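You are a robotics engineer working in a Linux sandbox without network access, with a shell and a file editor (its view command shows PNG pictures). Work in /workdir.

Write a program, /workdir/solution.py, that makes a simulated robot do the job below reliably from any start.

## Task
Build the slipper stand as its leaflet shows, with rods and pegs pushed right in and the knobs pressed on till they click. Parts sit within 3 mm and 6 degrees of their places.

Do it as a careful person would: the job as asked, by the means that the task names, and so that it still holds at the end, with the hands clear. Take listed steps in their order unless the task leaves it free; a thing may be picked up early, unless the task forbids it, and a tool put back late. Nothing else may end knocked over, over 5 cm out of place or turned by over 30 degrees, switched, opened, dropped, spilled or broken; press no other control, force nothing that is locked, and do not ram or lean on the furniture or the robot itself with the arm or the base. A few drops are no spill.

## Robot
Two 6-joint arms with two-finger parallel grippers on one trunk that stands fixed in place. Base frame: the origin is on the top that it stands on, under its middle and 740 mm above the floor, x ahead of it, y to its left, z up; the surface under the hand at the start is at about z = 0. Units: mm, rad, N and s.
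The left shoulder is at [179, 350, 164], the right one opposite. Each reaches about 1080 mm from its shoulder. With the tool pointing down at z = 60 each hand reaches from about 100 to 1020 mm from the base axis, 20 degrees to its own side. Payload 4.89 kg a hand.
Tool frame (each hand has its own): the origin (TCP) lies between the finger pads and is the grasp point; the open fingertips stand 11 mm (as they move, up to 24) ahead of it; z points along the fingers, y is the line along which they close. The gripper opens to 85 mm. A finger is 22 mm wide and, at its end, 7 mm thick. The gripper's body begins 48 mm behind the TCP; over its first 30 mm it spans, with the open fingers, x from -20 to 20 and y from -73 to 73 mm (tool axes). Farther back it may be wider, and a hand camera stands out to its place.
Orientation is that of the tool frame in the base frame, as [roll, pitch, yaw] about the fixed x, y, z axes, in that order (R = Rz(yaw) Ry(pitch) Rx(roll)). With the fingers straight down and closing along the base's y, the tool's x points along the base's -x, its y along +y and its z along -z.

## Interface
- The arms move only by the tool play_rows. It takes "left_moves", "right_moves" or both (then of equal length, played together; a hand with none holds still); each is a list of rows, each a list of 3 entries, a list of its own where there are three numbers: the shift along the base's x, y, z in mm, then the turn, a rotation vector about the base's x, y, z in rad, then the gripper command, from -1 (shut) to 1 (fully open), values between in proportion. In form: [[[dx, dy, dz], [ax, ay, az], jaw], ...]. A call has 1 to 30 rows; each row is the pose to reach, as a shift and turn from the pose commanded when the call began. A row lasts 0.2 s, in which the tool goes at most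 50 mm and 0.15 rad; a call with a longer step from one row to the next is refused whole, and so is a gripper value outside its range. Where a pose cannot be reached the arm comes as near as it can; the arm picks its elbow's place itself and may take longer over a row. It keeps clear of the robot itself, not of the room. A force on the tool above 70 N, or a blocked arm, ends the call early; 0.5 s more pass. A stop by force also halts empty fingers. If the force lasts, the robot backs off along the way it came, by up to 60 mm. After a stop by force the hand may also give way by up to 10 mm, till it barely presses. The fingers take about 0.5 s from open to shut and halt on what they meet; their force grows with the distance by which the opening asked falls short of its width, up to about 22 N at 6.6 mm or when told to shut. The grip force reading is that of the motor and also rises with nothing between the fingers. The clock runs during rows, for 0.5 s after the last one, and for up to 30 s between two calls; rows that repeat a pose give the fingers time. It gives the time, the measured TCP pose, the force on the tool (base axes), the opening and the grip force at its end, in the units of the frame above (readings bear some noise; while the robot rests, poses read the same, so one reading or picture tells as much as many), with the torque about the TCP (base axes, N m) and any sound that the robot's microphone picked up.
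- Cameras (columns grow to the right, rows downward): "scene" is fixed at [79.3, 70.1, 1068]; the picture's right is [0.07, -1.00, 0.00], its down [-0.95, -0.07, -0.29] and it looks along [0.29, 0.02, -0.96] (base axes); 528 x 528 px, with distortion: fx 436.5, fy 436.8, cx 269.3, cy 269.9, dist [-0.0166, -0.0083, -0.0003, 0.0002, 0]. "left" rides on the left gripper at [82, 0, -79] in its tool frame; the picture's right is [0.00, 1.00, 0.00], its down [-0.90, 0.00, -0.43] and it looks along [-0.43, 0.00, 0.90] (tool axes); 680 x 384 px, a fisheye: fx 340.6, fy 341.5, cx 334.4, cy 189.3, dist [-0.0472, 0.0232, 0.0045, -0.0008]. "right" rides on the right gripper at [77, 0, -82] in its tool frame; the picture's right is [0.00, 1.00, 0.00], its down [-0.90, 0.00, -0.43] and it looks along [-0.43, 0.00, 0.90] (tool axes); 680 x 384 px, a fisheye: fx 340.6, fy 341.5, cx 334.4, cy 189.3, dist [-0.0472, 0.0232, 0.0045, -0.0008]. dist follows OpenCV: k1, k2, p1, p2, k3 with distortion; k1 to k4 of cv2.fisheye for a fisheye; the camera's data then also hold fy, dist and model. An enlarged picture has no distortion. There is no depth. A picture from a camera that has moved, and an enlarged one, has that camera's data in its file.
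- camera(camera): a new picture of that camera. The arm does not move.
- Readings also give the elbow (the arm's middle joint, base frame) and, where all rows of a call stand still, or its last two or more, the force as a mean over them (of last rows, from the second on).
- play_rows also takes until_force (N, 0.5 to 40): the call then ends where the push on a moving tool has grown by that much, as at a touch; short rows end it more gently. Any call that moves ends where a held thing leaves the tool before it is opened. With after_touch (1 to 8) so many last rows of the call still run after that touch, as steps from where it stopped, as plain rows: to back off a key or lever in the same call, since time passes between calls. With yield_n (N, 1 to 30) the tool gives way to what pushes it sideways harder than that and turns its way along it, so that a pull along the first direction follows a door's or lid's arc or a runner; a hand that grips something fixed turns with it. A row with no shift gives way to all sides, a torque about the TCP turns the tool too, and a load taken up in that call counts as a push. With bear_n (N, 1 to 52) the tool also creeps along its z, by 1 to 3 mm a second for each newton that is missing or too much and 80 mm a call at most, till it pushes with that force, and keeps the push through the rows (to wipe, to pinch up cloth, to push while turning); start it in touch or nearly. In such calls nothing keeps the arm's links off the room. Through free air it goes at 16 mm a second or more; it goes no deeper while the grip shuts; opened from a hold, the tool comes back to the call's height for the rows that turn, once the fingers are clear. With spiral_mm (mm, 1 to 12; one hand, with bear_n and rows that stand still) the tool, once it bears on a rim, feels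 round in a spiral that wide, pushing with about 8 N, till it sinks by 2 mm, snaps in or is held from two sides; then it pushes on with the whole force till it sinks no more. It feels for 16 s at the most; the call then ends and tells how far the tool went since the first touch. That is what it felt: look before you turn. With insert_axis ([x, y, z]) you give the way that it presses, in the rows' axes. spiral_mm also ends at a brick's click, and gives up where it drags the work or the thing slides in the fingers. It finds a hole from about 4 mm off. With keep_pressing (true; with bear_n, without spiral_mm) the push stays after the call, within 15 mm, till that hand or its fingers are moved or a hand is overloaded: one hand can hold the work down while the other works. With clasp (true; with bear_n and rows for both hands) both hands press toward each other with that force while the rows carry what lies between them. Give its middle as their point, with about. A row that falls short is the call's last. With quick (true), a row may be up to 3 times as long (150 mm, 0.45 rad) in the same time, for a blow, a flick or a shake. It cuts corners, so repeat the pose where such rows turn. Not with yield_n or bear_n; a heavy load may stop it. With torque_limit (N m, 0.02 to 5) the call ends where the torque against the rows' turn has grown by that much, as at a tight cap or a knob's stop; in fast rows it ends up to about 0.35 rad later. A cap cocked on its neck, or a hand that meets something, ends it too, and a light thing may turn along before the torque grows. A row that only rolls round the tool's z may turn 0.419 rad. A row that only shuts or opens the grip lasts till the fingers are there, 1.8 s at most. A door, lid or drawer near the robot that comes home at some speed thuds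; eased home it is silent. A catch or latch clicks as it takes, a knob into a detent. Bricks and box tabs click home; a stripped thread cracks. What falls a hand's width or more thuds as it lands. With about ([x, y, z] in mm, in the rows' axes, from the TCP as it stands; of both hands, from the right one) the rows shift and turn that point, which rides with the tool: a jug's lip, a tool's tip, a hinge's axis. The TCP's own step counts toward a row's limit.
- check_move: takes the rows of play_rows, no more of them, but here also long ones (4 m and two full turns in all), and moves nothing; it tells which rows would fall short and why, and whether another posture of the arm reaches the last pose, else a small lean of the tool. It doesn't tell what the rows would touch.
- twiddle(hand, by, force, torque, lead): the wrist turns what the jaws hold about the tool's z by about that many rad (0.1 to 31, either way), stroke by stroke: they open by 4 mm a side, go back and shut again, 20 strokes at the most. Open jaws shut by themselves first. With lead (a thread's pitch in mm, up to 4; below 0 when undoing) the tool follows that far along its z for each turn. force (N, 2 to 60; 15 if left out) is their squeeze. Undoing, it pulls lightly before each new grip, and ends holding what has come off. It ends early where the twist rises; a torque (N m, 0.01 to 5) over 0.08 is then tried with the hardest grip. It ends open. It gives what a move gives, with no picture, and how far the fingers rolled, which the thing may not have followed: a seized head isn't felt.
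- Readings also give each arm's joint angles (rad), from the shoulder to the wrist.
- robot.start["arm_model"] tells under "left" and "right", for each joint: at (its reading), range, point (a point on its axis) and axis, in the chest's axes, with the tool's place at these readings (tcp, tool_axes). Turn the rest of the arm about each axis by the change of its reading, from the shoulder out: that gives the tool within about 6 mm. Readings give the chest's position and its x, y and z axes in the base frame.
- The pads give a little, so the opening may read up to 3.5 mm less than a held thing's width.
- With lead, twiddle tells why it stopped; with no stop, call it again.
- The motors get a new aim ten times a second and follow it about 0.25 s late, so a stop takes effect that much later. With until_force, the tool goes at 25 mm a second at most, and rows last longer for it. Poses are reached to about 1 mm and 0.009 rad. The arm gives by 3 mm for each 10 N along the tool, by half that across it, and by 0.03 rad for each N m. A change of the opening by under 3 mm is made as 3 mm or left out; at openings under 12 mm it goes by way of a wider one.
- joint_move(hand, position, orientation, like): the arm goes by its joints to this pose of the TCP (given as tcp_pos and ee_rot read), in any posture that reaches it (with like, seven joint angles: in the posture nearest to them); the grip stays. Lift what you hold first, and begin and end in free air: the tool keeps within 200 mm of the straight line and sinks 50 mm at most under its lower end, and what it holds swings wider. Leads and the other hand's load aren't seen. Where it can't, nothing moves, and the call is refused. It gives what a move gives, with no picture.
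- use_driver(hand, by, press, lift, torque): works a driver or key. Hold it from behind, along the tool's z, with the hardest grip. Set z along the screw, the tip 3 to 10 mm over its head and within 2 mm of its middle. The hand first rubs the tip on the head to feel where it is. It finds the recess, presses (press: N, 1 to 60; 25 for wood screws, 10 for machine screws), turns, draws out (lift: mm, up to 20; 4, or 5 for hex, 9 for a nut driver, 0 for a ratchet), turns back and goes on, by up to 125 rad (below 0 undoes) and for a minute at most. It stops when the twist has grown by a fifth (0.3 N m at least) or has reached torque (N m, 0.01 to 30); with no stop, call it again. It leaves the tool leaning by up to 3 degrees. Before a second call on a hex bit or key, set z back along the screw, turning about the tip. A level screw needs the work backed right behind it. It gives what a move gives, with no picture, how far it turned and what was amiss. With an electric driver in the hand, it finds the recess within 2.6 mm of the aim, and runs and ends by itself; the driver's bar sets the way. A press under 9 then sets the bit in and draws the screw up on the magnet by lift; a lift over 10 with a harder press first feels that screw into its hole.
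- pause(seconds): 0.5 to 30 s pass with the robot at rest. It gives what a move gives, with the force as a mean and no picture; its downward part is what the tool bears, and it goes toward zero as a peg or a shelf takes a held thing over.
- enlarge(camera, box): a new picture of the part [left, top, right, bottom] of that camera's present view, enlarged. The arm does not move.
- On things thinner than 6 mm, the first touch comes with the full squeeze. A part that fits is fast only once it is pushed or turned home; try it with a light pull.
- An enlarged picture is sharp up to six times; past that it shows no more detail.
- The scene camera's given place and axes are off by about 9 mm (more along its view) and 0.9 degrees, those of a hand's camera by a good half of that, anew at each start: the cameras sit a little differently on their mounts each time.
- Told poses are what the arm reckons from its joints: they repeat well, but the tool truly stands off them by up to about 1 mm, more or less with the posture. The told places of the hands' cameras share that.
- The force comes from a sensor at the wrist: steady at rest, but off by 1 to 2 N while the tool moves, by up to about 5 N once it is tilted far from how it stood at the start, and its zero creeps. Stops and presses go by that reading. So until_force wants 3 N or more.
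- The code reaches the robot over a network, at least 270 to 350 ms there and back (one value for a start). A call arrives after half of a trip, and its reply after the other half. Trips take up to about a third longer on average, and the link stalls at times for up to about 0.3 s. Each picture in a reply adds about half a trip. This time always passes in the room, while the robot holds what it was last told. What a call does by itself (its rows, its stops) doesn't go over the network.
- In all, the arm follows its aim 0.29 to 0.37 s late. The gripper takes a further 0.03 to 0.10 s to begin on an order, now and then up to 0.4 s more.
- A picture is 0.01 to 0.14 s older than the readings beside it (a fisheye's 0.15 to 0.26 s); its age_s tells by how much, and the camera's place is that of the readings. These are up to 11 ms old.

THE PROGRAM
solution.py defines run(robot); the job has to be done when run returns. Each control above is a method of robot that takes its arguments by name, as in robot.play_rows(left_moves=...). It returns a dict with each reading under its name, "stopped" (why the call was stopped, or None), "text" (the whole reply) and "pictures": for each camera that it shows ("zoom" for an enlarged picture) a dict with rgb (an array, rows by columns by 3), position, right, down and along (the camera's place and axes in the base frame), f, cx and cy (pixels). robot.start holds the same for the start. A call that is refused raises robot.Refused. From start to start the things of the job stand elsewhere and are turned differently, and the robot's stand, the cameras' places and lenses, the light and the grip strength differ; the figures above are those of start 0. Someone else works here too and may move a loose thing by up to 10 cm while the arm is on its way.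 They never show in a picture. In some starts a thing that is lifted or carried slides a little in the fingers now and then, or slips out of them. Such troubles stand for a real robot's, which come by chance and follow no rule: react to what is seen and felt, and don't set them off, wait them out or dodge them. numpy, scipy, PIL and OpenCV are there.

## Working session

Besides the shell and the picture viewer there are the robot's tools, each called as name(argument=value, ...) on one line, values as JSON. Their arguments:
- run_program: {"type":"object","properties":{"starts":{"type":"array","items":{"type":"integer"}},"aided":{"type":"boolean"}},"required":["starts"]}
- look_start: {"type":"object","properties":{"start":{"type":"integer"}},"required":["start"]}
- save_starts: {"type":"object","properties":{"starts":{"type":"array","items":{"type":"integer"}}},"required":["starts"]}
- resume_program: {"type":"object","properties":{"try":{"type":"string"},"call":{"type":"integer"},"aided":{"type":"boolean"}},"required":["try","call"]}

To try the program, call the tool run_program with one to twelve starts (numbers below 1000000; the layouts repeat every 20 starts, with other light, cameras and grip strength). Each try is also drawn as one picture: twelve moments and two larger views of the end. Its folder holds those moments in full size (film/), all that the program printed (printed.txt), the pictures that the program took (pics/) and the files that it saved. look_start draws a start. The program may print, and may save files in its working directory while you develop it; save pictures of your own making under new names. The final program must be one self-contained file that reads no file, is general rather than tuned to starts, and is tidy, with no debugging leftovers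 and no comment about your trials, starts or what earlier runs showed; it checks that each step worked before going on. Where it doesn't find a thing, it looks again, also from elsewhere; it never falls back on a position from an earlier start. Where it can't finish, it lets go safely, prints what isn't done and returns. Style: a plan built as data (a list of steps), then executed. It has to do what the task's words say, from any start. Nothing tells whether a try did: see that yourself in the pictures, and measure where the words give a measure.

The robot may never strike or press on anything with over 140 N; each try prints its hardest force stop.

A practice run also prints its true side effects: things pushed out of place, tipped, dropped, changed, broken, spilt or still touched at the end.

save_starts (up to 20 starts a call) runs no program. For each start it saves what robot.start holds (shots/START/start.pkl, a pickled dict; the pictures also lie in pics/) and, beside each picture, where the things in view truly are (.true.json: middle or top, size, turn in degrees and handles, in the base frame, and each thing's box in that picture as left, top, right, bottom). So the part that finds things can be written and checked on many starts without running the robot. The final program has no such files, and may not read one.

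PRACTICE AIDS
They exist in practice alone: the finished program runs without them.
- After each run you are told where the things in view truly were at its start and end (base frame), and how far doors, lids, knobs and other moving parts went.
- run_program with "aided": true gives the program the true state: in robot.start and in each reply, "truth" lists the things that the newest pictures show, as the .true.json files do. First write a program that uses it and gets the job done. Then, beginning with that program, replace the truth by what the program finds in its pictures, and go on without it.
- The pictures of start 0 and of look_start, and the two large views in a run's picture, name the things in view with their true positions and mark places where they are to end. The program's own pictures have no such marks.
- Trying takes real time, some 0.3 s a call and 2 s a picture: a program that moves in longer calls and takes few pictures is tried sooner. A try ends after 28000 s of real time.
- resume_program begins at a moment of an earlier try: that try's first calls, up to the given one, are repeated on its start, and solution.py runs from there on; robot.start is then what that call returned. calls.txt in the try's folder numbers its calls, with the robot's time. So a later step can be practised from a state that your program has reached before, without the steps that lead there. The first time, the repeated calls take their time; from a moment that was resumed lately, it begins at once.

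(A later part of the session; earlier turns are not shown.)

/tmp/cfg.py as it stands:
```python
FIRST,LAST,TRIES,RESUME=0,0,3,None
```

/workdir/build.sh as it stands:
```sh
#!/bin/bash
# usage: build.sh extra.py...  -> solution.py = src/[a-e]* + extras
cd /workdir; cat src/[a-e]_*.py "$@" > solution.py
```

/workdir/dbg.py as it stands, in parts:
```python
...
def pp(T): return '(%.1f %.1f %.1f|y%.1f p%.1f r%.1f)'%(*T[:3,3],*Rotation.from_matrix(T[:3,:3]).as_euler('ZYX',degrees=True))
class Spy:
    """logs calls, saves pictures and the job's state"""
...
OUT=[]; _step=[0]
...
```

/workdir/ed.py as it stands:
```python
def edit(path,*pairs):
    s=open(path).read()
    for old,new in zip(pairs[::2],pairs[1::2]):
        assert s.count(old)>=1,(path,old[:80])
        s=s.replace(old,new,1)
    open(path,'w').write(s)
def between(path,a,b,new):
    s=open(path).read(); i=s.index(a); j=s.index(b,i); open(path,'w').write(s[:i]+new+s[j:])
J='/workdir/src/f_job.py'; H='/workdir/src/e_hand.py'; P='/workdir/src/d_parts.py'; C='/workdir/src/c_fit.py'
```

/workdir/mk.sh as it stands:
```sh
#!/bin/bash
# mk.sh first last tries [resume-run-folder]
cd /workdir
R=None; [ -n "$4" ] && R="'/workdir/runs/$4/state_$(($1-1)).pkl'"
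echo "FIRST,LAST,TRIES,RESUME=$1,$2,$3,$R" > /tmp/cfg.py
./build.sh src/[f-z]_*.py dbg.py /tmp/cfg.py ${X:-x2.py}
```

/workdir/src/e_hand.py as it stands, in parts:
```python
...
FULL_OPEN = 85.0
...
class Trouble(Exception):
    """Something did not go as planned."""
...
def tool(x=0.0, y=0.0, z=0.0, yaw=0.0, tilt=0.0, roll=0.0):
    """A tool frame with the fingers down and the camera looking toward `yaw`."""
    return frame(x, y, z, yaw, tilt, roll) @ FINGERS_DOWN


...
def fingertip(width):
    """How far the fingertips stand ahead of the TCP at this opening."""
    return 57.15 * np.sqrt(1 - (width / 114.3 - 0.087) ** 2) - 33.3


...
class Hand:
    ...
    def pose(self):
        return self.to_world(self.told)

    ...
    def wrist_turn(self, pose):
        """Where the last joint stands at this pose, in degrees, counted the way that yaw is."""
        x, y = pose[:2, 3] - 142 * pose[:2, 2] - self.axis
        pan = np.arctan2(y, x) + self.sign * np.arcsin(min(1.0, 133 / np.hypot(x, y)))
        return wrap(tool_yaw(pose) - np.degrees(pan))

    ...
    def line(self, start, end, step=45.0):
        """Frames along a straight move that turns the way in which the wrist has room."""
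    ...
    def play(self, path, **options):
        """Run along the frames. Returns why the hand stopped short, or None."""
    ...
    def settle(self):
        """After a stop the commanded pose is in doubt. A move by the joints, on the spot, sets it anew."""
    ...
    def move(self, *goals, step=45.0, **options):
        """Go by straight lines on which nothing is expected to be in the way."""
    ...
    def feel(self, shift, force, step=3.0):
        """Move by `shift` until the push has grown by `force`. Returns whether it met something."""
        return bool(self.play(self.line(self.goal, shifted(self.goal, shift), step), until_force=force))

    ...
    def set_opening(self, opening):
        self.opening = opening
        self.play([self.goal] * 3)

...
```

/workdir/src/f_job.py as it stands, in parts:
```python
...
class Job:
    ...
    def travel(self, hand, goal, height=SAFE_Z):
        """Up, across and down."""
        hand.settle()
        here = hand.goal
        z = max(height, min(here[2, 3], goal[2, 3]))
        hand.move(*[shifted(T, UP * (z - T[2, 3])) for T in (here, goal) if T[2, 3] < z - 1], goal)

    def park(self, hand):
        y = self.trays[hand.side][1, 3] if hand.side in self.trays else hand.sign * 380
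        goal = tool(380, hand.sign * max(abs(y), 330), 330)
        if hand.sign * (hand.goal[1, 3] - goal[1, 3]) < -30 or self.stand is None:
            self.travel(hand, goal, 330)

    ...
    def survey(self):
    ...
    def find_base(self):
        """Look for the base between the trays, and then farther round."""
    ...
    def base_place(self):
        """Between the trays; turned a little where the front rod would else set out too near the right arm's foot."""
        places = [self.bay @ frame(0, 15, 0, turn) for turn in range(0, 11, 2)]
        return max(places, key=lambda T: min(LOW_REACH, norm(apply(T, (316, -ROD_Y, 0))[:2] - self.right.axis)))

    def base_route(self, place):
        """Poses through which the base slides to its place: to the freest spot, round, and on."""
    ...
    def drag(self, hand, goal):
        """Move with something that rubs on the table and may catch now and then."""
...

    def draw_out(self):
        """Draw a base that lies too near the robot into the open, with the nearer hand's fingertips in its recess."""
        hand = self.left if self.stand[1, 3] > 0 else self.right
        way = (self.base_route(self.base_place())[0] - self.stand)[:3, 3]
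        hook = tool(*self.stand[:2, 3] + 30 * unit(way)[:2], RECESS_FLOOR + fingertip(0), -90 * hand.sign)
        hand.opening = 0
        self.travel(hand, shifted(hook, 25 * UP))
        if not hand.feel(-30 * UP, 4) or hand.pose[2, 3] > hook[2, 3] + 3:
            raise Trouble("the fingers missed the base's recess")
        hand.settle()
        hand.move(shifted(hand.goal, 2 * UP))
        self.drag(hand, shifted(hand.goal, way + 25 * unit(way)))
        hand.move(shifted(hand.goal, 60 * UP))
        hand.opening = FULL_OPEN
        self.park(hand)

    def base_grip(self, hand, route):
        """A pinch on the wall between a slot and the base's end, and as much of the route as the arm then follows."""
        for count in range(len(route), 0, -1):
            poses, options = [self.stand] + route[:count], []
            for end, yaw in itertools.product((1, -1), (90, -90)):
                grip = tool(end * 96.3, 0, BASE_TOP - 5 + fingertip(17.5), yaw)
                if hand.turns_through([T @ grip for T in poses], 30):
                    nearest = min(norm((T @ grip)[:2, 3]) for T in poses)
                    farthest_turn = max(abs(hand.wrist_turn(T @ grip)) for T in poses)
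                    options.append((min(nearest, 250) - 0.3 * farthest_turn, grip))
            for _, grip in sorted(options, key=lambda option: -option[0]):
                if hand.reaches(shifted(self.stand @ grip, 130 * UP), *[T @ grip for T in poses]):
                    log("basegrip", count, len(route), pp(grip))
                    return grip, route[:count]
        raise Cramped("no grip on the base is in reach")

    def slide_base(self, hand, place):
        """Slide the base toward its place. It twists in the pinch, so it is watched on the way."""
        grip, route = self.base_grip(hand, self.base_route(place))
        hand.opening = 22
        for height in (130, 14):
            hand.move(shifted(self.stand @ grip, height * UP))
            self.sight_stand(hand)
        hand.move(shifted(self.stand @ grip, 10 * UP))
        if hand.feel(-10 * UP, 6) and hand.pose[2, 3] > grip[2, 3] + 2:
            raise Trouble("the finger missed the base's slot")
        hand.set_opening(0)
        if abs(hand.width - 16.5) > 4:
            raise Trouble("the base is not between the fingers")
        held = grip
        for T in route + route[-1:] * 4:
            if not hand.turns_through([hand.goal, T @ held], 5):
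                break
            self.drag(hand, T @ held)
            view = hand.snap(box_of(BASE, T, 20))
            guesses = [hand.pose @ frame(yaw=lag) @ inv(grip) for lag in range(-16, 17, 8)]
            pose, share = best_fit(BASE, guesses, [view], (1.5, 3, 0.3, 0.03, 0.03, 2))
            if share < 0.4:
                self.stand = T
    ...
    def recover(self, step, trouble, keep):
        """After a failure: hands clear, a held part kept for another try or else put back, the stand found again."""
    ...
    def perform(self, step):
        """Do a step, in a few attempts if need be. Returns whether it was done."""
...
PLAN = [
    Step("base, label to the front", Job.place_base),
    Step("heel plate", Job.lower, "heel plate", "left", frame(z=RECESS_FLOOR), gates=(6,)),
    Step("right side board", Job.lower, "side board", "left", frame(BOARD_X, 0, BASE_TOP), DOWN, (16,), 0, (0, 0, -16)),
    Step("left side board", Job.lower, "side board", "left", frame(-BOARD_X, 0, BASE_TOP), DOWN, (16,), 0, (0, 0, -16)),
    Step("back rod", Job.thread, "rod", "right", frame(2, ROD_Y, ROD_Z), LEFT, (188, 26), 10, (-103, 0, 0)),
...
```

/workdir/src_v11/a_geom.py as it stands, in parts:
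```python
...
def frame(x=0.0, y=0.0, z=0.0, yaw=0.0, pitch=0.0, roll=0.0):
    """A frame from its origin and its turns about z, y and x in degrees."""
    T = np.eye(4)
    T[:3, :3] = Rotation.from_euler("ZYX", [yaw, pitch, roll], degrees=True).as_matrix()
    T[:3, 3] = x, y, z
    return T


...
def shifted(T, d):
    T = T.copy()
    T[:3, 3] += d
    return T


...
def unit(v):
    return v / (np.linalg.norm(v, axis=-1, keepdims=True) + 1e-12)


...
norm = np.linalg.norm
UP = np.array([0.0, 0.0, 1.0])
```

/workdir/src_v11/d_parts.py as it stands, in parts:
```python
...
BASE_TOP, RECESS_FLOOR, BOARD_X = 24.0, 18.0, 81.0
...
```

```bash
cd /workdir; grep -v '^ *$' runs/080_start15/printed.txt | sed -n 8,200p | cut -c1-200
```

```text
   #11 r n11  [378.9, -330.4, 329.1] F [0.3, 0.6, 0.6] M [-0.09, 0.04, 0.0] w 85.2 
   #12 l n17  [287.5, 108.4, 66.4] F [0.3, -0.1, 0.6] M [0.01, 0.03, 0.0] w 0.0 
   #13 l n10 {'until_force': 4} [288.0, 108.6, 42.4] F [-0.4, -0.4, 1.0] M [0.04, -0.03, 0.0] w 0.0 stopped in row 10 (left hand): TOUCH
settle False [-0.02  0.03  0.  ]
   #15 l n1  [287.8, 108.8, 44.3] F [-0.2, -0.2, 0.2] M [0.01, -0.04, -0.01] w 0.0 
   #16 l n1  [298.2, 108.4, 44.4] F [-0.7, -0.2, -0.2] M [0.01, -0.1, 0.0] w 0.0 
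   #17 l n1  [308.2, 108.5, 44.5] F [-0.5, -0.2, 0.0] M [0.02, -0.09, -0.01] w 0.0 
   #18 l n1  [315.2, 109.1, 43.6] F [-6.9, -0.1, -3.1] M [0.04, 0.02, -0.06] w 0.0 
   #19 l n1  [325.2, 109.1, 44.5] F [-8.7, 0.9, 1.9] M [-0.03, 0.11, -0.08] w 0.0 
   #20 l n1  [334.6, 109.1, 43.9] F [-10.6, 0.7, 1.8] M [-0.04, 0.09, -0.11] w 0.0 
settle True [-3.4  0.5 -0.5]
   #22 l n2  [334.5, 109.0, 103.8] F [-0.6, -0.2, 0.0] M [0.02, -0.07, 0.0] w 0.0 
   #23 l n18  [379.9, 434.1, 329.5] F [-0.6, -1.1, 0.3] M [0.15, -0.07, 0.0] w 0.0 
   #24 r n11  [348.5, 118.2, 421.7] F [0.2, 0.4, 0.7] M [-0.06, -0.01, 0.03] w 85.2 
   #26 r n11  [379.0, -330.2, 329.7] F [0.4, 0.1, 0.7] M [-0.01, 0.07, 0.01] w 85.2 
RES 2 [1. 0. 0.] (253.0 108.6 0.0|y82.1 p0.0 r0.0) (279.0 104.6 0.0|y82.1 p0.0 r0.0)
   #27 l n17  [313.8, 104.3, 66.3] F [0.2, -0.5, 0.2] M [0.06, 0.03, 0.01] w 0.0 
   #28 l n10 {'until_force': 4} [314.2, 104.5, 42.6] F [-0.5, -0.7, 1.3] M [0.05, -0.12, 0.02] w 0.0 stopped in row 10 (left hand): TOUCH
settle False [ 0.18 -0.07  0.  ]
   #30 l n1  [324.3, 104.5, 42.4] F [-1.3, -0.7, -0.3] M [0.07, -0.2, 0.0] w 0.0 
   #31 l n1  [334.0, 104.7, 42.7] F [-0.7, -0.6, 0.4] M [0.06, -0.11, 0.0] w 0.0 
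   #32 l n1  [340.9, 105.2, 43.5] F [-12.2, 0.4, 4.8] M [0.08, 0.08, -0.13] w 0.0 
   #33 l n1  [350.9, 105.0, 43.2] F [-10.6, 0.4, 3.0] M [-0.03, 0.02, -0.11] w 0.0 
   #34 l n1  [360.9, 105.2, 43.4] F [-11.2, 0.9, 4.3] M [-0.01, 0.01, -0.1] w 0.0 
settle True [-3.3  0.7  0.8]
   #36 l n2  [360.7, 105.2, 103.6] F [-0.6, -0.3, 0.0] M [0.02, -0.11, 0.0] w 0.0 
   #37 l n18  [379.9, 433.9, 329.5] F [-0.5, -0.4, 0.1] M [0.06, -0.07, 0.0] w 0.0 
   #38 r n11  [349.7, 117.7, 423.3] F [0.2, 0.9, -0.1] M [-0.12, 0.01, 0.04] w 85.2 
   #40 r n11  [378.8, -331.1, 330.2] F [0.6, 0.1, 0.6] M [-0.02, 0.1, 0.01] w 85.2 
RES 0 [1. 0. 0.] (279.0 104.6 0.0|y82.1 p0.0 r0.0) (303.0 102.6 0.0|y85.6 p0.0 r0.0)
   #41 l n17  [302.5, 67.3, 66.5] F [-0.4, -0.5, 0.5] M [0.06, -0.07, -0.01] w 0.0 
   #42 l n10 {'until_force': 4} [302.9, 67.9, 42.4] F [-0.8, -0.6, 1.6] M [0.05, -0.14, 0.0] w 0.0 stopped in row 10 (left hand): TOUCH
settle False [-0.12  0.33  0.  ]
   #44 l n1  [302.8, 58.1, 42.8] F [-0.4, -0.1, 0.4] M [0.0, -0.04, 0.0] w 0.0 
   #45 l n1  [303.0, 50.5, 42.6] F [-0.5, 9.5, 2.5] M [0.17, 0.0, -0.05] w 0.0 
   #46 l n1  [303.0, 40.5, 42.8] F [0.0, 9.8, 2.3] M [0.11, 0.01, -0.05] w 0.0 
   #47 l n1  [302.7, 31.2, 42.9] F [0.3, 9.4, 1.9] M [0.15, -0.05, -0.05] w 0.0 
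   #48 l n1  [303.3, 20.5, 42.6] F [-0.2, 7.2, 1.1] M [0.19, -0.21, -0.02] w 0.0 
settle True [0.4 2.6 0.2]
   #50 l n2  [303.0, 20.6, 102.6] F [-0.8, -0.4, -0.5] M [0.06, -0.11, -0.02] w 0.0 
   #51 l n18  [379.6, 434.0, 329.9] F [-0.6, -0.7, -0.2] M [0.08, -0.1, 0.01] w 0.0 
   #52 r n11  [348.2, 117.4, 422.8] F [0.1, 0.9, 0.1] M [-0.1, -0.01, 0.04] w 85.2 
   #54 r n11  [378.8, -330.0, 330.7] F [0.0, 0.3, 0.9] M [-0.03, 0.01, 0.0] w 85.2 
RES 0 [ 0. -1.  0.] (303.0 102.6 0.0|y85.6 p0.0 r0.0) (303.0 70.6 0.0|y85.6 p0.0 r0.0)
   #55 l n17  [302.9, 105.9, 66.2] F [-0.1, -0.5, 0.6] M [0.06, -0.03, 0.01] w 0.0 
   #56 l n10 {'until_force': 4} [302.7, 105.9, 42.7] F [-0.5, -0.4, 1.3] M [0.05, -0.08, 0.0] w 0.0 stopped in row 10 (left hand): TOUCH
settle False [-0.32  0.33  0.  ]
   #58 l n2 {'bear_n': 3} [303.0, 115.8, 42.5] F [-0.5, -3.0, 3.0] M [0.13, -0.06, 0.0] w 0.0 
   #59 l n2 {'bear_n': 3} [302.7, 125.8, 42.4] F [-1.0, -2.8, 3.0] M [0.09, -0.12, 0.01] w 0.0 
   #60 l n2 {'bear_n': 3} [303.0, 133.9, 42.6] F [-0.4, -10.0, 1.9] M [-0.02, -0.07, -0.05] w 0.0 
   #61 l n2 {'bear_n': 3} [302.6, 143.7, 42.4] F [-1.5, -10.9, 4.5] M [-0.07, -0.05, -0.05] w 0.0 
   #62 l n2 {'bear_n': 3} [302.6, 153.9, 42.6] F [-1.4, -9.6, 2.8] M [-0.04, -0.09, -0.05] w 0.0 
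settle False [0. 0. 0.]
   #64 l n2  [302.1, 154.0, 102.4] F [-0.9, -0.5, 0.2] M [0.06, -0.13, 0.0] w 0.0 
   #65 l n18  [380.0, 434.6, 329.7] F [-0.8, -0.8, 0.4] M [0.11, -0.12, 0.0] w 0.0 
   #66 r n11  [347.9, 118.6, 422.9] F [0.6, 1.2, -0.1] M [-0.16, 0.08, 0.05] w 85.2 
   #68 r n11  [378.0, -330.6, 329.9] F [0.3, 1.1, 0.4] M [-0.16, 0.06, 0.01] w 85.2 
RES None [0. 1. 0.] (303.0 70.6 0.0|y85.6 p0.0 r0.0) (303.0 94.6 0.0|y85.6 p0.0 r0.0)
```

```bash
cd /workdir; cat > x18.py <<'EOF'
def run(robot):
    job=Job(Spy(robot))
    job.survey()
    job.stand=job.find_base(); job.park(job.right)
    h=job.left
    h.opening=0
    for yaw,lift,way,mode in ((-90,2,(-.73,.67,0),'step'),(-90,0,(.73,-.67,0),'step'),(-90,0,(-.73,.67,0),'drag'),(-90,0,(.9,-.4,0),'drag'),(-90,0,(-.9,.4,0),'bear'),(-90,0,(.73,-.67,0),'bear')):
        way=np.array(way,float)
        hook=tool(*job.stand[:2,3]+35*way[:2],RECESS_FLOOR+fingertip(0),yaw)
        job.travel(h,shifted(hook,25*UP))
        h.feel(-30*UP,4); h.settle()
        if lift: h.move(shifted(h.goal,lift*UP))
        if mode=='step':
            for k in range(7): h.move(shifted(h.goal,10*way))
        elif mode=='drag': job.drag(h,shifted(h.goal,70*way))
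        else: h.play(h.line(h.goal,shifted(h.goal,70*way),8),bear_n=4)
        h.settle()
        h.move(shifted(h.goal,60*UP))
        job.park(h)
        was=job.stand
        job.stand=job.find_base(); job.park(job.right)
        print('RES',lift,way,mode,pp(was),pp(job.stand))
    print(' '*2600)
EOF
X=x18.py ./mk.sh 0 0 3
```

```text
(no output)
```

run_program(starts=[15])

```text
start 15: the program ran to its end; ended at 209 s after 88 calls; force stops 1, the hardest at 70 N; side effects: none; picture: runs/081_start15/film.png
truly, at the start (base frame, mm): slipper stand base middle [257.0, 113.0, 12.0], turned -99.0 degrees; heel plate middle [392.0, 375.0, 20.0], turned -92.0 degrees; cross rail middle [353.0, -195.0, 20.0], turned -92.0 degrees; slipper sign middle [425.0, -137.0, 22.0], turned -92.0 degrees; side board middle [392.0, 547.0, 86.0], turned -92.0 degrees; brass rod middle [243.0, -194.0, 22.0], turned -2.0 degrees; locking peg middle [266.0, 358.0, 22.0], turned 179.0 degrees; side board middle [390.0, 487.0, 86.0], turned -92.0 degrees; brass rod middle [288.0, -195.0, 22.0], turned -2.0 degrees; locking peg middle [421.0, -277.0, 22.0], turned -173.0 degrees; rod knob middle [272.0, 521.0, 22.0], turned -1.0 degrees; rod knob middle [270.0, 451.0, 22.0], turned -1.0 degrees; slipper stand leaflet middle [566.0, 114.0, 133.0], turned -92.0 degrees; rod tray middle [335.0, -194.0, 10.0], turned -92.0 degrees; board tray middle [353.0, 436.0, 11.0], turned -92.0 degrees
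truly, at the end (base frame, mm): slipper stand base middle [241.0, 113.0, 12.0], turned -87.0 degrees; heel plate middle [392.0, 375.0, 20.0], turned -92.0 degrees; cross rail middle [353.0, -195.0, 20.0], turned -92.0 degrees; slipper sign middle [425.0, -137.0, 22.0], turned -92.0 degrees; side board middle [392.0, 547.0, 86.0], turned -92.0 degrees; brass rod middle [243.0, -194.0, 22.0], turned -2.0 degrees; locking peg middle [266.0, 358.0, 22.0], turned 179.0 degrees; side board middle [390.0, 487.0, 86.0], turned -92.0 degrees; brass rod middle [288.0, -195.0, 22.0], turned -2.0 degrees; locking peg middle [421.0, -277.0, 22.0], turned -173.0 degrees; rod knob middle [272.0, 521.0, 22.0], turned -1.0 degrees; rod knob middle [270.0, 451.0, 22.0], turned -1.0 degrees; board tray middle [353.0, 436.0, 11.0], turned -92.0 degrees; rod tray middle [335.0, -194.0, 10.0], turned -92.0 degrees; slipper stand leaflet middle [566.0, 114.0, 133.0], turned -92.0 degrees
```

```bash
cd /workdir; grep -v '^ *$' runs/081_start15/printed.txt | sed -n 8,200p | grep -vE ' r n| l n1[78] ' | cut -c1-200
```

```text
   #13 l n10 {'until_force': 4} [227.9, 130.8, 42.3] F [-0.1, -0.9, 0.9] M [0.11, -0.04, 0.0] w 0.0 stopped in row 10 (left hand): TOUCH
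settle False [ 0.44 -0.44  0.  ]
   #15 l n1  [227.8, 130.9, 44.3] F [-0.1, -0.6, 0.2] M [0.08, 0.0, 0.0] w 0.0 
   #16 l n1  [220.5, 137.1, 44.2] F [0.2, 0.1, 0.0] M [-0.01, 0.02, 0.0] w 0.0 
   #17 l n1  [213.2, 143.7, 44.0] F [0.5, -0.6, -0.2] M [0.07, 0.07, 0.0] w 0.0 
   #18 l n1  [208.2, 149.5, 44.5] F [6.0, -4.3, -1.5] M [0.05, -0.1, -0.05] w 0.0 
   #19 l n1  [201.0, 156.4, 45.9] F [7.2, -3.9, 2.4] M [0.04, -0.15, -0.06] w 0.0 
   #20 l n1  [193.5, 162.3, 48.4] F [4.2, -3.9, 13.0] M [0.13, -0.16, -0.04] w 0.0 
   #21 l n1  [186.3, 169.0, 48.3] F [3.6, -4.1, 9.8] M [0.05, -0.06, -0.03] w 0.0 
   #22 l n1  [178.4, 175.9, 48.1] F [3.2, -4.0, 11.1] M [0.02, -0.13, -0.03] w 0.0 
settle True [ 1.6 -1.8  3.8]
   #24 l n2  [178.3, 176.3, 108.0] F [-0.4, -0.1, -0.1] M [0.03, -0.06, -0.01] w 0.0 
RES 2 [-0.73  0.67  0.  ] step (253.0 107.8 0.0|y82.1 p0.0 r0.0) (247.0 111.8 0.0|y83.8 p0.0 r0.0)
   #30 l n10 {'until_force': 4} [272.6, 88.0, 42.4] F [0.0, -0.7, 1.2] M [0.05, -0.02, 0.03] w 0.0 stopped in row 10 (left hand): TOUCH
settle False [ 0.04 -0.34  0.  ]
   #32 l n1  [279.7, 81.3, 42.6] F [-1.1, 0.1, 0.2] M [-0.04, -0.16, 0.01] w 0.0 
   #33 l n1  [287.2, 74.5, 42.5] F [-1.0, -0.3, 0.0] M [0.02, -0.14, 0.01] w 0.0 
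   #34 l n1  [294.8, 67.8, 42.6] F [-0.9, 0.0, 0.3] M [-0.02, -0.13, 0.0] w 0.0 
   #35 l n1  [299.6, 62.5, 42.8] F [-8.5, 3.5, 3.3] M [0.08, 0.06, -0.08] w 0.0 
   #36 l n1  [306.0, 55.4, 42.9] F [-10.4, 3.2, 6.5] M [0.09, 0.06, -0.03] w 0.0 
   #37 l n1  [313.8, 49.6, 42.9] F [-8.2, 8.8, 7.2] M [0.17, 0.06, -0.06] w 0.0 
   #38 l n1  [321.4, 43.2, 43.0] F [-8.0, 8.1, 5.5] M [0.11, 0.04, -0.04] w 0.0 
settle True [-2.3  2.1  0.6]
   #40 l n2  [321.2, 43.4, 102.6] F [-0.5, -0.3, -0.4] M [0.04, -0.06, -0.01] w 0.0 
RES 0 [ 0.73 -0.67  0.  ] step (247.0 111.8 0.0|y83.8 p0.0 r0.0) (267.0 95.8 0.0|y89.1 p0.0 r0.0)
   #46 l n10 {'until_force': 4} [241.5, 119.3, 42.4] F [-1.1, -0.5, 1.4] M [0.03, -0.17, 0.01] w 0.0 stopped in row 10 (left hand): TOUCH
settle False [0.04 0.06 0.  ]
   #48 l n6 {'until_force': 25} [192.2, 164.4, 43.4] F [5.2, -5.8, 2.3] M [0.02, -0.13, 0.05] w 0.0 
settle True [ 1.8 -1.8  1. ]
   #50 l n2  [192.2, 164.4, 103.7] F [-0.5, 0.0, -0.1] M [-0.02, -0.07, -0.01] w 0.0 
RES 0 [-0.73  0.67  0.  ] drag (267.0 95.8 0.0|y89.1 p0.0 r0.0) (245.0 105.8 0.0|y90.8 p0.0 r0.0)
   #56 l n10 {'until_force': 4} [276.2, 92.0, 42.6] F [0.1, -1.1, 1.4] M [0.11, 0.0, 0.0] w 0.0 stopped in row 10 (left hand): TOUCH
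settle False [-0.31  0.21  0.  ]
   #58 l n6 {'until_force': 25} [314.3, 75.0, 42.4] F [0.4, -1.0, 0.9] M [0.07, -0.06, 0.02] w 0.0 stopped in row 5 (left hand): TOUCH
settle False [-0.02 -0.06 -0.2 ]
   #60 l n3 {'until_force': 25} [333.3, 66.2, 42.8] F [-0.7, -0.6, 0.2] M [0.08, -0.11, 0.0] w 0.0 stopped in row 3 (left hand): TOUCH
settle False [-0.15 -0.34  0.25]
   #62 l n1 {'until_force': 25} [336.2, 64.5, 43.1] F [-8.4, 2.0, 2.7] M [0.13, 0.07, 0.1] w 0.0 
settle True [-3.   0.5  0.5]
   #64 l n2  [336.0, 64.8, 103.6] F [-0.9, -0.3, -0.2] M [0.03, -0.13, -0.01] w 0.0 
RES 0 [ 0.9 -0.4  0. ] drag (245.0 105.8 0.0|y90.8 p0.0 r0.0) (277.0 99.8 0.0|y94.3 p0.0 r0.0)
   #70 l n10 {'until_force': 4} [245.6, 113.4, 42.3] F [-0.8, 0.2, 1.3] M [-0.05, -0.11, 0.01] w 0.0 stopped in row 10 (left hand): TOUCH
settle False [ 0.09 -0.39  0.  ]
   #72 l n9 {'bear_n': 4} [185.7, 140.0, 42.6] F [10.8, -4.4, 4.7] M [0.16, -0.01, 0.1] w 0.0 
settle False [0. 0. 0.]
   #74 l n2  [184.8, 140.4, 102.1] F [-0.5, -0.4, -0.3] M [0.05, -0.08, -0.01] w 0.0 
RES 0 [-0.9  0.4  0. ] bear (277.0 99.8 0.0|y94.3 p0.0 r0.0) (239.0 107.8 0.0|y92.5 p0.0 r0.0)
   #80 l n10 {'until_force': 4} [265.0, 84.0, 42.6] F [-0.4, -0.4, 1.1] M [0.01, -0.09, 0.0] w 0.0 stopped in row 10 (left hand): TOUCH
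settle False [ 0.44 -0.34  0.  ]
   #82 l n9 {'bear_n': 4} [273.6, 76.2, 42.4] F [-1.3, 0.0, 1.6] M [0.03, -0.12, 0.0] w 0.0 stops so far: 1, the hardest at 70 N / stopped in row 4 (left hand): the force on the tool passed its limit 
settle False [0. 0. 0.]
   #84 l n2  [273.4, 76.5, 102.6] F [0.0, -0.3, -0.3] M [0.03, 0.02, -0.02] w 0.0 stops so far: 1, the hardest at 70 N
RES 0 [ 0.73 -0.67  0.  ] bear (239.0 107.8 0.0|y92.5 p0.0 r0.0) (239.0 107.8 0.0|y92.5 p0.0 r0.0)
```

```bash
cd /workdir; python - <<'EOF'
from ed import *
between(J,'    def draw_out(self):','    def base_grip(self','''    def pinch_base(self, hand, grip, wall):
        """Come down round a wall of the base and shut the fingers on it."""
        hand.move(shifted(grip, 10 * UP))
        if hand.feel(-10 * UP, 6) and hand.pose[2, 3] > grip[2, 3] + 2:
            raise Trouble("the fingers do not get round the base's wall")
        hand.set_opening(0)
        if abs(hand.width - wall + 1) > 4:
            raise Trouble("the base is not between the fingers")

    def draw_out(self):
        """The nearer hand takes a base that lies too near the robot by its recess's rim and draws it into the open."""
        hand = self.left if self.stand[1, 3] > 0 else self.right
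        way = (self.base_route(self.base_place())[0] - self.stand)[:3, 3]
        grip = max((self.stand @ tool(0, y, BASE_TOP - 5 + fingertip(14), yaw) for y in (68, -68) for yaw in (0, 180)),
                   key=lambda T: T[:3, 3] @ unit(way) - abs(hand.wrist_turn(T)) / 10)
        hand.opening = 46
        self.travel(hand, shifted(grip, 30 * UP))
        self.pinch_base(hand, grip, 14)
        self.drag(hand, shifted(grip, way))
        hand.set_opening(30)
        hand.move(shifted(hand.goal, 60 * UP))
        hand.opening = FULL_OPEN
        self.park(hand)

''')
edit(J,'''        hand.move(shifted(self.stand @ grip, 10 * UP))
        if hand.feel(-10 * UP, 6) and hand.pose[2, 3] > grip[2, 3] + 2:
            raise Trouble("the finger missed the base's slot")
        hand.set_opening(0)
        if abs(hand.width - 16.5) > 4:
            raise Trouble("the base is not between the fingers")
        held = grip
''','''        self.pinch_base(hand, self.stand @ grip, 17.5)
        held = grip
''')
EOF
cat > x17.py <<'EOF'
def run(robot):
    import traceback
    job=Job(Spy(robot))
    try:
        job.survey()
        job.stand=job.find_base()
        p=job.stand[:2,3]
        table={(221,122):(160,175),(225,122):(170,150),(220,102):(175,150),(220,78):(160,120),(257,113):(170,165),(278,151):(195,175),(200,41):(160,30),(186,-14):(150,-30),(236,58):(175,110),(233,54):(172,70),(263,92):(185,150),(276,97):(195,150)}
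        to=table[min(table,key=lambda k:norm(p-k))]
        job.base_route=lambda place:[frame(*to)]
        for k in range(2):
            job.park(job.right)
            try:
                job.draw_out(); break
            except Trouble as t:
                OUT.append(str(t)); job.recover(PLAN[0],t,True); job.stand=job.find_base()
        del job.base_route
        job.stand=job.find_base()
        print('RES put at',pp(job.stand),'for',to); OUT.append(pp(job.stand))
        job.park(job.right); job.stand=None
        if not job.perform(PLAN[0]): OUT.append('GAVE UP')
    except Exception: print(traceback.format_exc()[-900:]); OUT.append('CRASH')
    print(OUT); print(' '*2600)
EOF
X=x17.py ./mk.sh 0 0 3
```

```text
(no output)
```

run_program(starts=[16,9,6,5,15,19])

```text
start 16: the program ran to its end; ended at 225 s after 130 calls; force stops 1, the hardest at 70 N; side effects: none; picture: runs/082_start16/film.png
truly, at the start (base frame, mm): slipper stand base middle [221.0, 122.0, 12.0], turned 84.0 degrees; heel plate middle [361.0, 371.0, 20.0], turned -88.0 degrees; cross rail middle [363.0, -199.0, 20.0], turned -88.0 degrees; slipper sign middle [431.0, -136.0, 22.0], turned -88.0 degrees; side board middle [349.0, 543.0, 86.0], turned -88.0 degrees; brass rod middle [253.0, -206.0, 22.0], turned 2.0 degrees; locking peg middle [237.0, 346.0, 22.0], turned -177.0 degrees; side board middle [352.0, 483.0, 86.0], turned -88.0 degrees; brass rod middle [298.0, -204.0, 22.0], turned 2.0 degrees; locking peg middle [436.0, -276.0, 22.0], turned -169.0 degrees; rod knob middle [231.0, 509.0, 22.0], turned 3.0 degrees; rod knob middle [234.0, 439.0, 22.0], turned 3.0 degrees; board tray middle [319.0, 430.0, 11.0], turned -88.0 degrees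; slipper stand leaflet middle [554.0, 124.0, 133.0], turned -88.0 degrees; rod tray middle [345.0, -200.0, 10.0], turned -88.0 degrees
truly, at the end (base frame, mm): slipper stand base middle [345.0, 121.0, 12.0], turned -86.0 degrees; heel plate middle [361.0, 371.0, 20.0], turned -88.0 degrees; cross rail middle [363.0, -199.0, 20.0], turned -88.0 degrees; slipper sign middle [431.0, -136.0, 22.0], turned -88.0 degrees; side board middle [349.0, 543.0, 86.0], turned -88.0 degrees; brass rod middle [253.0, -206.0, 22.0], turned 2.0 degrees; locking peg middle [237.0, 346.0, 22.0], turned -177.0 degrees; side board middle [352.0, 483.0, 86.0], turned -88.0 degrees; brass rod middle [298.0, -204.0, 22.0], turned 2.0 degrees; locking peg middle [436.0, -276.0, 22.0], turned -169.0 degrees; rod knob middle [231.0, 509.0, 22.0], turned 3.0 degrees; rod knob middle [234.0, 439.0, 22.0], turned 3.0 degrees; slipper stand leaflet middle [554.0, 124.0, 133.0], turned -88.0 degrees; rod tray middle [345.0, -200.0, 10.0], turned -88.0 degrees; board tray middle [319.0, 430.0, 11.0], turned -88.0 degrees

start 9: the program ran to its end; ended at 259 s after 125 calls; force stops 10, the hardest at 142 N; side effects: none; picture: runs/082_start9/film.png
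truly, at the start (base frame, mm): slipper stand base middle [225.0, 122.0, 12.0], turned -42.0 degrees; heel plate middle [342.0, 364.0, 20.0], turned -91.0 degrees; cross rail middle [314.0, -206.0, 20.0], turned -91.0 degrees; slipper sign middle [384.0, -147.0, 22.0], turned -91.0 degrees; side board middle [339.0, 536.0, 86.0], turned -91.0 degrees; brass rod middle [203.0, -207.0, 22.0], turned -1.0 degrees; locking peg middle [217.0, 345.0, 22.0], turned 180.0 degrees; side board middle [338.0, 476.0, 86.0], turned -91.0 degrees; brass rod middle [248.0, -207.0, 22.0], turned -1.0 degrees; locking peg middle [383.0, -287.0, 22.0], turned -172.0 degrees; rod knob middle [220.0, 508.0, 22.0], turned 0.0 degrees; rod knob middle [219.0, 438.0, 22.0], turned 0.0 degrees; slipper stand leaflet middle [521.0, 107.0, 133.0], turned -91.0 degrees; board tray middle [303.0, 424.0, 11.0], turned -91.0 degrees; rod tray middle [296.0, -206.0, 10.0], turned -91.0 degrees
truly, at the end (base frame, mm): slipper stand base middle [192.0, 133.0, 12.0], turned -49.0 degrees; heel plate middle [342.0, 364.0, 20.0], turned -91.0 degrees; cross rail middle [314.0, -206.0, 20.0], turned -91.0 degrees; slipper sign middle [384.0, -147.0, 22.0], turned -91.0 degrees; side board middle [339.0, 536.0, 86.0], turned -91.0 degrees; brass rod middle [203.0, -207.0, 22.0], turned -1.0 degrees; locking peg middle [217.0, 345.0, 22.0], turned 180.0 degrees; side board middle [338.0, 476.0, 86.0], turned -91.0 degrees; brass rod middle [248.0, -207.0, 22.0], turned -1.0 degrees; locking peg middle [383.0, -287.0, 22.0], turned -172.0 degrees; rod knob middle [220.0, 508.0, 22.0], turned 0.0 degrees; rod knob middle [219.0, 438.0, 22.0], turned 0.0 degrees; slipper stand leaflet middle [521.0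, 107.0, 133.0], turned -91.0 degrees; board tray middle [303.0, 424.0, 11.0], turned -91.0 degrees

start 6: the program ran to its end; ended at 352 s after 204 calls; force stops 0; side effects: none; picture: runs/082_start6/film.png
truly, at the start (base frame, mm): slipper stand base middle [220.0, 102.0, 12.0], turned 12.0 degrees; heel plate middle [402.0, 344.0, 20.0], turned -92.0 degrees; cross rail middle [355.0, -225.0, 20.0], turned -92.0 degrees; slipper sign middle [427.0, -168.0, 22.0], turned -92.0 degrees; side board middle [404.0, 516.0, 86.0], turned -93.0 degrees; brass rod middle [244.0, -222.0, 22.0], turned -2.0 degrees; locking peg middle [276.0, 329.0, 22.0], turned 178.0 degrees; side board middle [401.0, 456.0, 86.0], turned -92.0 degrees; brass rod middle [289.0, -224.0, 22.0], turned -2.0 degrees; locking peg middle [421.0, -307.0, 22.0], turned -174.0 degrees; rod knob middle [284.0, 492.0, 22.0], turned -2.0 degrees; rod knob middle [281.0, 422.0, 22.0], turned -2.0 degrees; rod tray middle [337.0, -224.0, 10.0], turned -92.0 degrees; slipper stand leaflet middle [572.0, 81.0, 133.0], turned -92.0 degrees; board tray middle [364.0, 406.0, 11.0], turned -93.0 degrees
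truly, at the end (base frame, mm): slipper stand base middle [366.0, 84.0, 12.0], turned -96.0 degrees; heel plate middle [402.0, 344.0, 20.0], turned -92.0 degrees; cross rail middle [355.0, -225.0, 20.0], turned -92.0 degrees; slipper sign middle [427.0, -168.0, 22.0], turned -92.0 degrees; side board middle [404.0, 516.0, 86.0], turned -93.0 degrees; brass rod middle [244.0, -222.0, 22.0], turned -2.0 degrees; locking peg middle [276.0, 329.0, 22.0], turned 178.0 degrees; side board middle [401.0, 456.0, 86.0], turned -92.0 degrees; brass rod middle [289.0, -224.0, 22.0], turned -2.0 degrees; locking peg middle [421.0, -307.0, 22.0], turned -174.0 degrees; rod knob middle [284.0, 492.0, 22.0], turned -2.0 degrees; rod knob middle [281.0, 422.0, 22.0], turned -2.0 degrees; slipper stand leaflet middle [572.0, 81.0, 133.0], turned -92.0 degrees; rod tray middle [337.0, -224.0, 10.0], turned -92.0 degrees; board tray middle [364.0, 406.0, 11.0], turned -93.0 degrees

start 5: the program ran to its end; ended at 153 s after 88 calls; force stops 0; side effects: none; picture: runs/082_start5/film.png
truly, at the start (base frame, mm): slipper stand base middle [220.0, 78.0, 12.0], turned -74.0 degrees; heel plate middle [381.0, 322.0, 20.0], turned -93.0 degrees; cross rail middle [340.0, -333.0, 19.0], turned -92.0 degrees; slipper sign middle [398.0, -190.0, 22.0], turned -93.0 degrees; side board middle [387.0, 494.0, 86.0], turned -94.0 degrees; brass rod middle [214.0, -241.0, 22.0], turned -3.0 degrees; locking peg middle [255.0, 310.0, 22.0], turned 177.0 degrees; side board middle [383.0, 435.0, 86.0], turned -93.0 degrees; brass rod middle [259.0, -243.0, 22.0], turned -3.0 degrees; locking peg middle [390.0, -329.0, 22.0], turned -175.0 degrees; rod knob middle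 [266.0, 472.0, 22.0], turned -3.0 degrees; rod knob middle [262.0, 403.0, 22.0], turned -3.0 degrees; slipper stand leaflet middle [547.0, 57.0, 133.0], turned -93.0 degrees; board tray middle [345.0, 385.0, 11.0], turned -94.0 degrees; rod tray middle [307.0, -244.0, 10.0], turned -93.0 degrees
truly, at the end (base frame, mm): slipper stand base middle [335.0, 70.0, 12.0], turned -95.0 degrees; heel plate middle [381.0, 322.0, 20.0], turned -93.0 degrees; cross rail middle [340.0, -333.0, 19.0], turned -92.0 degrees; slipper sign middle [398.0, -190.0, 22.0], turned -93.0 degrees; side board middle [387.0, 494.0, 86.0], turned -94.0 degrees; brass rod middle [214.0, -241.0, 22.0], turned -3.0 degrees; locking peg middle [255.0, 310.0, 22.0], turned 177.0 degrees; side board middle [383.0, 435.0, 86.0], turned -93.0 degrees; brass rod middle [259.0, -243.0, 22.0], turned -3.0 degrees; locking peg middle [390.0, -329.0, 22.0], turned -175.0 degrees; rod knob middle [266.0, 472.0, 22.0], turned -3.0 degrees; rod knob middle [262.0, 403.0, 22.0], turned -3.0 degrees; slipper stand leaflet middle [547.0, 57.0, 133.0], turned -93.0 degrees; rod tray middle [307.0, -244.0, 10.0], turned -93.0 degrees; board tray middle [345.0, 385.0, 11.0], turned -94.0 degrees

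start 15: the program ran to its end; ended at 317 s after 158 calls; force stops 3, the hardest at 70 N; side effects: none; picture: runs/082_start15/film.png
truly, at the start (base frame, mm): slipper stand base middle [257.0, 113.0, 12.0], turned -99.0 degrees; heel plate middle [392.0, 375.0, 20.0], turned -92.0 degrees; cross rail middle [353.0, -195.0, 20.0], turned -92.0 degrees; slipper sign middle [425.0, -137.0, 22.0], turned -92.0 degrees; side board middle [392.0, 547.0, 86.0], turned -92.0 degrees; brass rod middle [243.0, -194.0, 22.0], turned -2.0 degrees; locking peg middle [266.0, 358.0, 22.0], turned 179.0 degrees; side board middle [390.0, 487.0, 86.0], turned -92.0 degrees; brass rod middle [288.0, -195.0, 22.0], turned -2.0 degrees; locking peg middle [421.0, -277.0, 22.0], turned -173.0 degrees; rod knob middle [272.0, 521.0, 22.0], turned -1.0 degrees; rod knob middle [270.0, 451.0, 22.0], turned -1.0 degrees; slipper stand leaflet middle [566.0, 114.0, 133.0], turned -92.0 degrees; rod tray middle [335.0, -194.0, 10.0], turned -92.0 degrees; board tray middle [353.0, 436.0, 11.0], turned -92.0 degrees
truly, at the end (base frame, mm): slipper stand base middle [313.0, 130.0, 12.0], turned -99.0 degrees; heel plate middle [392.0, 375.0, 20.0], turned -92.0 degrees; cross rail middle [353.0, -195.0, 20.0], turned -92.0 degrees; slipper sign middle [425.0, -137.0, 22.0], turned -92.0 degrees; side board middle [392.0, 547.0, 86.0], turned -92.0 degrees; brass rod middle [243.0, -194.0, 22.0], turned -2.0 degrees; locking peg middle [266.0, 358.0, 22.0], turned 179.0 degrees; side board middle [390.0, 487.0, 86.0], turned -92.0 degrees; brass rod middle [288.0, -195.0, 22.0], turned -2.0 degrees; locking peg middle [421.0, -277.0, 22.0], turned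 -173.0 degrees; rod knob middle [272.0, 521.0, 22.0], turned -1.0 degrees; rod knob middle [270.0, 451.0, 22.0], turned -1.0 degrees; slipper stand leaflet middle [566.0, 114.0, 133.0], turned -92.0 degrees; rod tray middle [335.0, -194.0, 10.0], turned -92.0 degrees; board tray middle [353.0, 436.0, 11.0], turned -92.0 degrees

start 19: the program ran to its end; ended at 176 s after 89 calls; force stops 0; side effects: none; picture: runs/082_start19/film.png
truly, at the start (base frame, mm): slipper stand base middle [278.0, 151.0, 12.0], turned 149.0 degrees; heel plate middle [370.0, 377.0, 20.0], turned -91.0 degrees; cross rail middle [334.0, -192.0, 20.0], turned -91.0 degrees; slipper sign middle [405.0, -134.0, 22.0], turned -91.0 degrees; side board middle [369.0, 549.0, 86.0], turned -91.0 degrees; brass rod middle [223.0, -192.0, 22.0], turned -1.0 degrees; side board middle [367.0, 489.0, 86.0], turned -91.0 degrees; brass rod middle [268.0, -193.0, 22.0], turned -1.0 degrees; locking peg middle [402.0, -274.0, 22.0], turned -173.0 degrees; rod knob middle [249.0, 523.0, 22.0], turned -1.0 degrees; rod knob middle [247.0, 453.0, 22.0], turned -1.0 degrees; board tray middle [331.0, 438.0, 11.0], turned -91.0 degrees; slipper stand leaflet middle [545.0, 118.0, 133.0], turned -91.0 degrees; rod tray middle [316.0, -192.0, 10.0], turned -91.0 degrees
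truly, at the end (base frame, mm): slipper stand base middle [204.0, 169.0, 12.0], turned 147.0 degrees; heel plate middle [370.0, 377.0, 20.0], turned -91.0 degrees; cross rail middle [334.0, -192.0, 20.0], turned -91.0 degrees; slipper sign middle [405.0, -134.0, 22.0], turned -91.0 degrees; side board middle [369.0, 549.0, 86.0], turned -91.0 degrees; brass rod middle [223.0, -192.0, 22.0], turned -1.0 degrees; locking peg middle [244.0, 360.0, 22.0], turned 179.0 degrees; side board middle [367.0, 489.0, 86.0], turned -91.0 degrees; brass rod middle [268.0, -193.0, 22.0], turned -1.0 degrees; locking peg middle [402.0, -274.0, 22.0], turned -173.0 degrees; rod knob middle [249.0, 523.0, 22.0], turned -1.0 degrees; rod knob middle [247.0, 453.0, 22.0], turned -1.0 degrees; board tray middle [331.0, 438.0, 11.0], turned -91.0 degrees; rod tray middle [316.0, -192.0, 10.0], turned -91.0 degrees; slipper stand leaflet middle [545.0, 118.0, 133.0], turned -91.0 degrees
```

```bash
cd /workdir; for d in runs/082*; do echo == $d; grep -E "RES|TROUBLE|^\[|pivot|basegrip|^cal|^label|Trace" $d/printed.txt | cut -c1-200; done
```

```text
== runs/082_start15
RES put at (171.0 160.6 0.0|y82.1 p0.0 r0.0) for (170, 165)
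TROUBLE the base is too near the robot to be looked at
pivot [311.01 117.79] 27.05 -173.56938322635796
TROUBLE in recovery the base does not slide
TROUBLE the base is not to be seen
cal right [ 5.42  1.76 -1.81] [-0.15 -0.22  0.54  0.04  0.02] [195.59 159.23  81.71] 0.11311434662758481
TROUBLE the base is too near the robot to be looked at
pivot [351.   116.74] 27.45 6.79198848308414
TROUBLE in recovery the base does not slide
TROUBLE the base is not to be seen
cal right [ 5.58  1.55 -1.78] [-0.2  -0.26  0.52  0.01  0.  ] [225.61 152.18  81.53] 0.12377498925153774
TROUBLE the base is too near the robot to be looked at
pivot [351.   116.74] 27.45 6.974411775412904
TROUBLE in recovery the base does not slide
TROUBLE the right hand was stopped: out of reach
TROUBLE in recovery the left hand was stopped: out of reach
['(171.0 160.6 0.0|y82.1 p0.0 r0.0)', '0:base is too near robot to be looked at', '0:base does not slide', '0:base is not to be seen', '0:base is too near robot to be looked at', '0:base does not slid
== runs/082_start16
RES put at (173.1 148.9 0.0|y83.8 p0.0 r0.0) for (170, 150)
TROUBLE the base is too near the robot to be looked at
pivot [305.04 120.43] 27.05 -170.81554031628045
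cal right [-2.67  2.09 -8.31] [ 0.11 -0.63 -0.47 -0.1  -0.07] [300.12 113.05  83.42] 0.13165863679262493
label 0.021940231
pivot [305.04 120.43] 27.05 -170.41799913296745
basegrip 12 12 (96.3 0.0 42.7|y-90.0 p0.0 r180.0)
label 0.4615147
cal left [-2.81 -5.95 -6.57] [-0.1  -0.05  0.17 -0.16 -0.01] [344.55 119.62 -86.46] 0.20472655747664062
['(173.1 148.9 0.0|y83.8 p0.0 r0.0)', '0:base is too near robot to be looked at']
== runs/082_start19
RES put at (198.0 170.8 0.0|y146.7 p0.0 r0.0) for (195, 175)
TROUBLE the base is not to be seen
TROUBLE the base is not to be seen
TROUBLE the base is not to be seen
TROUBLE the base is not to be seen
TROUBLE the base is not to be seen
TROUBLE the base is not to be seen
['(198.0 170.8 0.0|y146.7 p0.0 r0.0)', '0:base is not to be seen', '0:base is not to be seen', '0:base is not to be seen', '0:base is not to be seen', '0:base is not to be seen', '0:base is not to be 
== runs/082_start5
RES put at (157.1 108.9 0.0|y103.0 p0.0 r0.0) for (160, 120)
cal right [-0.52  3.54  5.25] [-0.36  0.59 -0.14  0.01  0.23] [163.52 111.12 104.13] 0.167665422930632
label 0.38174295
pivot [315.02  71.65] 27.24914187501139 -17.87593838428853
basegrip 3 3 (96.3 0.0 42.7|y-90.0 p0.0 r180.0)
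label 0.45863962
cal left [-0.58  1.48 -7.64] [ 0.34 -0.33 -0.31 -0.12  0.19] [334.66  69.53 -95.11] 0.1493952503799966
['(157.1 108.9 0.0|y103.0 p0.0 r0.0)']
== runs/082_start6
RES put at (184.1 129.1 0.0|y12.2 p0.0 r0.0) for (175, 150)
cal right [ 3.07 -0.51 -9.48] [ 0.05  1.05 -0.05 -0.09 -0.1 ] [179.72 140.11  13.06] 0.18134468170362167
TROUBLE the base is too near the robot to be looked at
pivot [322.04  85.57] 27.05 73.93553947274961
cal right [ 2.83 -1.46 -9.35] [-0.11  1.09 -0.03 -0.02  0.01] [314.86  85.51  14.45] 0.11337169390401626
label -0.015267372
pivot [322.04  85.57] 27.05 -107.4482282372098
basegrip 9 9 (96.3 0.0 42.7|y-90.0 p0.0 r180.0)
TROUBLE the fingers do not get round the base's wall
cal right [ 2.7  -0.86 -9.37] [-0.02  1.12 -0.09 -0.12 -0.06] [340.38 147.37  15.77] 0.15267467160427176
label -0.0074267387
pivot [322.04  85.57] 27.02332204728565 -108.76951684494931
basegrip 9 9 (96.3 0.0 42.7|y-90.0 p0.0 r180.0)
label 0.46710682
cal left [ 1.09  0.07 -1.81] [ 0.07  0.24  0.33 -0.44 -0.05] [365.52  83.98 -95.81] 0.15889691828363442
['the base does not slide', 'the base does not slide', '(184.1 129.1 0.0|y12.2 p0.0 r0.0)', '0:base is too near robot to be looked at', "0:fingers do not get round base's wall"]
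== runs/082_start9
RES put at (171.0 145.8 0.0|y136.2 p0.0 r0.0) for (170, 150)
TROUBLE the base is too near the robot to be looked at
pivot [268.87  97.39] 27.038264029869143 131.30358989612176
TROUBLE in recovery the base is not between the fingers
TROUBLE the base is too near the robot to be looked at
pivot [269.   107.39] 27.05 133.04974698604428
TROUBLE in recovery the base does not slide
TROUBLE the base is too near the robot to be looked at
pivot [269.   107.39] 27.05 134.79590407596675
TROUBLE in recovery the base does not slide
TROUBLE the base is too near the robot to be looked at
pivot [269.   107.39] 27.048954702677147 136.54206116588932
TROUBLE in recovery the base does not slide
TROUBLE the base is too near the robot to be looked at
TROUBLE in recovery the left hand was stopped: stopped in row 6 (right hand): the force on the tool passed its limit at 94 N (the readings are from after the stop) (hand on the other arm); the command
TROUBLE the base is too near the robot to be looked at
TROUBLE in recovery the left hand was stopped: stopped in row 4 (left hand): the force on the tool passed its limit at 142 N (the readings are from after the stop) (hand on the other arm); the command
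['(171.0 145.8 0.0|y136.2 p0.0 r0.0)', '0:base is too near robot to be looked at', '0:base is not between fingers', '0:base is too near robot to be looked at', '0:base does not slide', '0:base is too 
```

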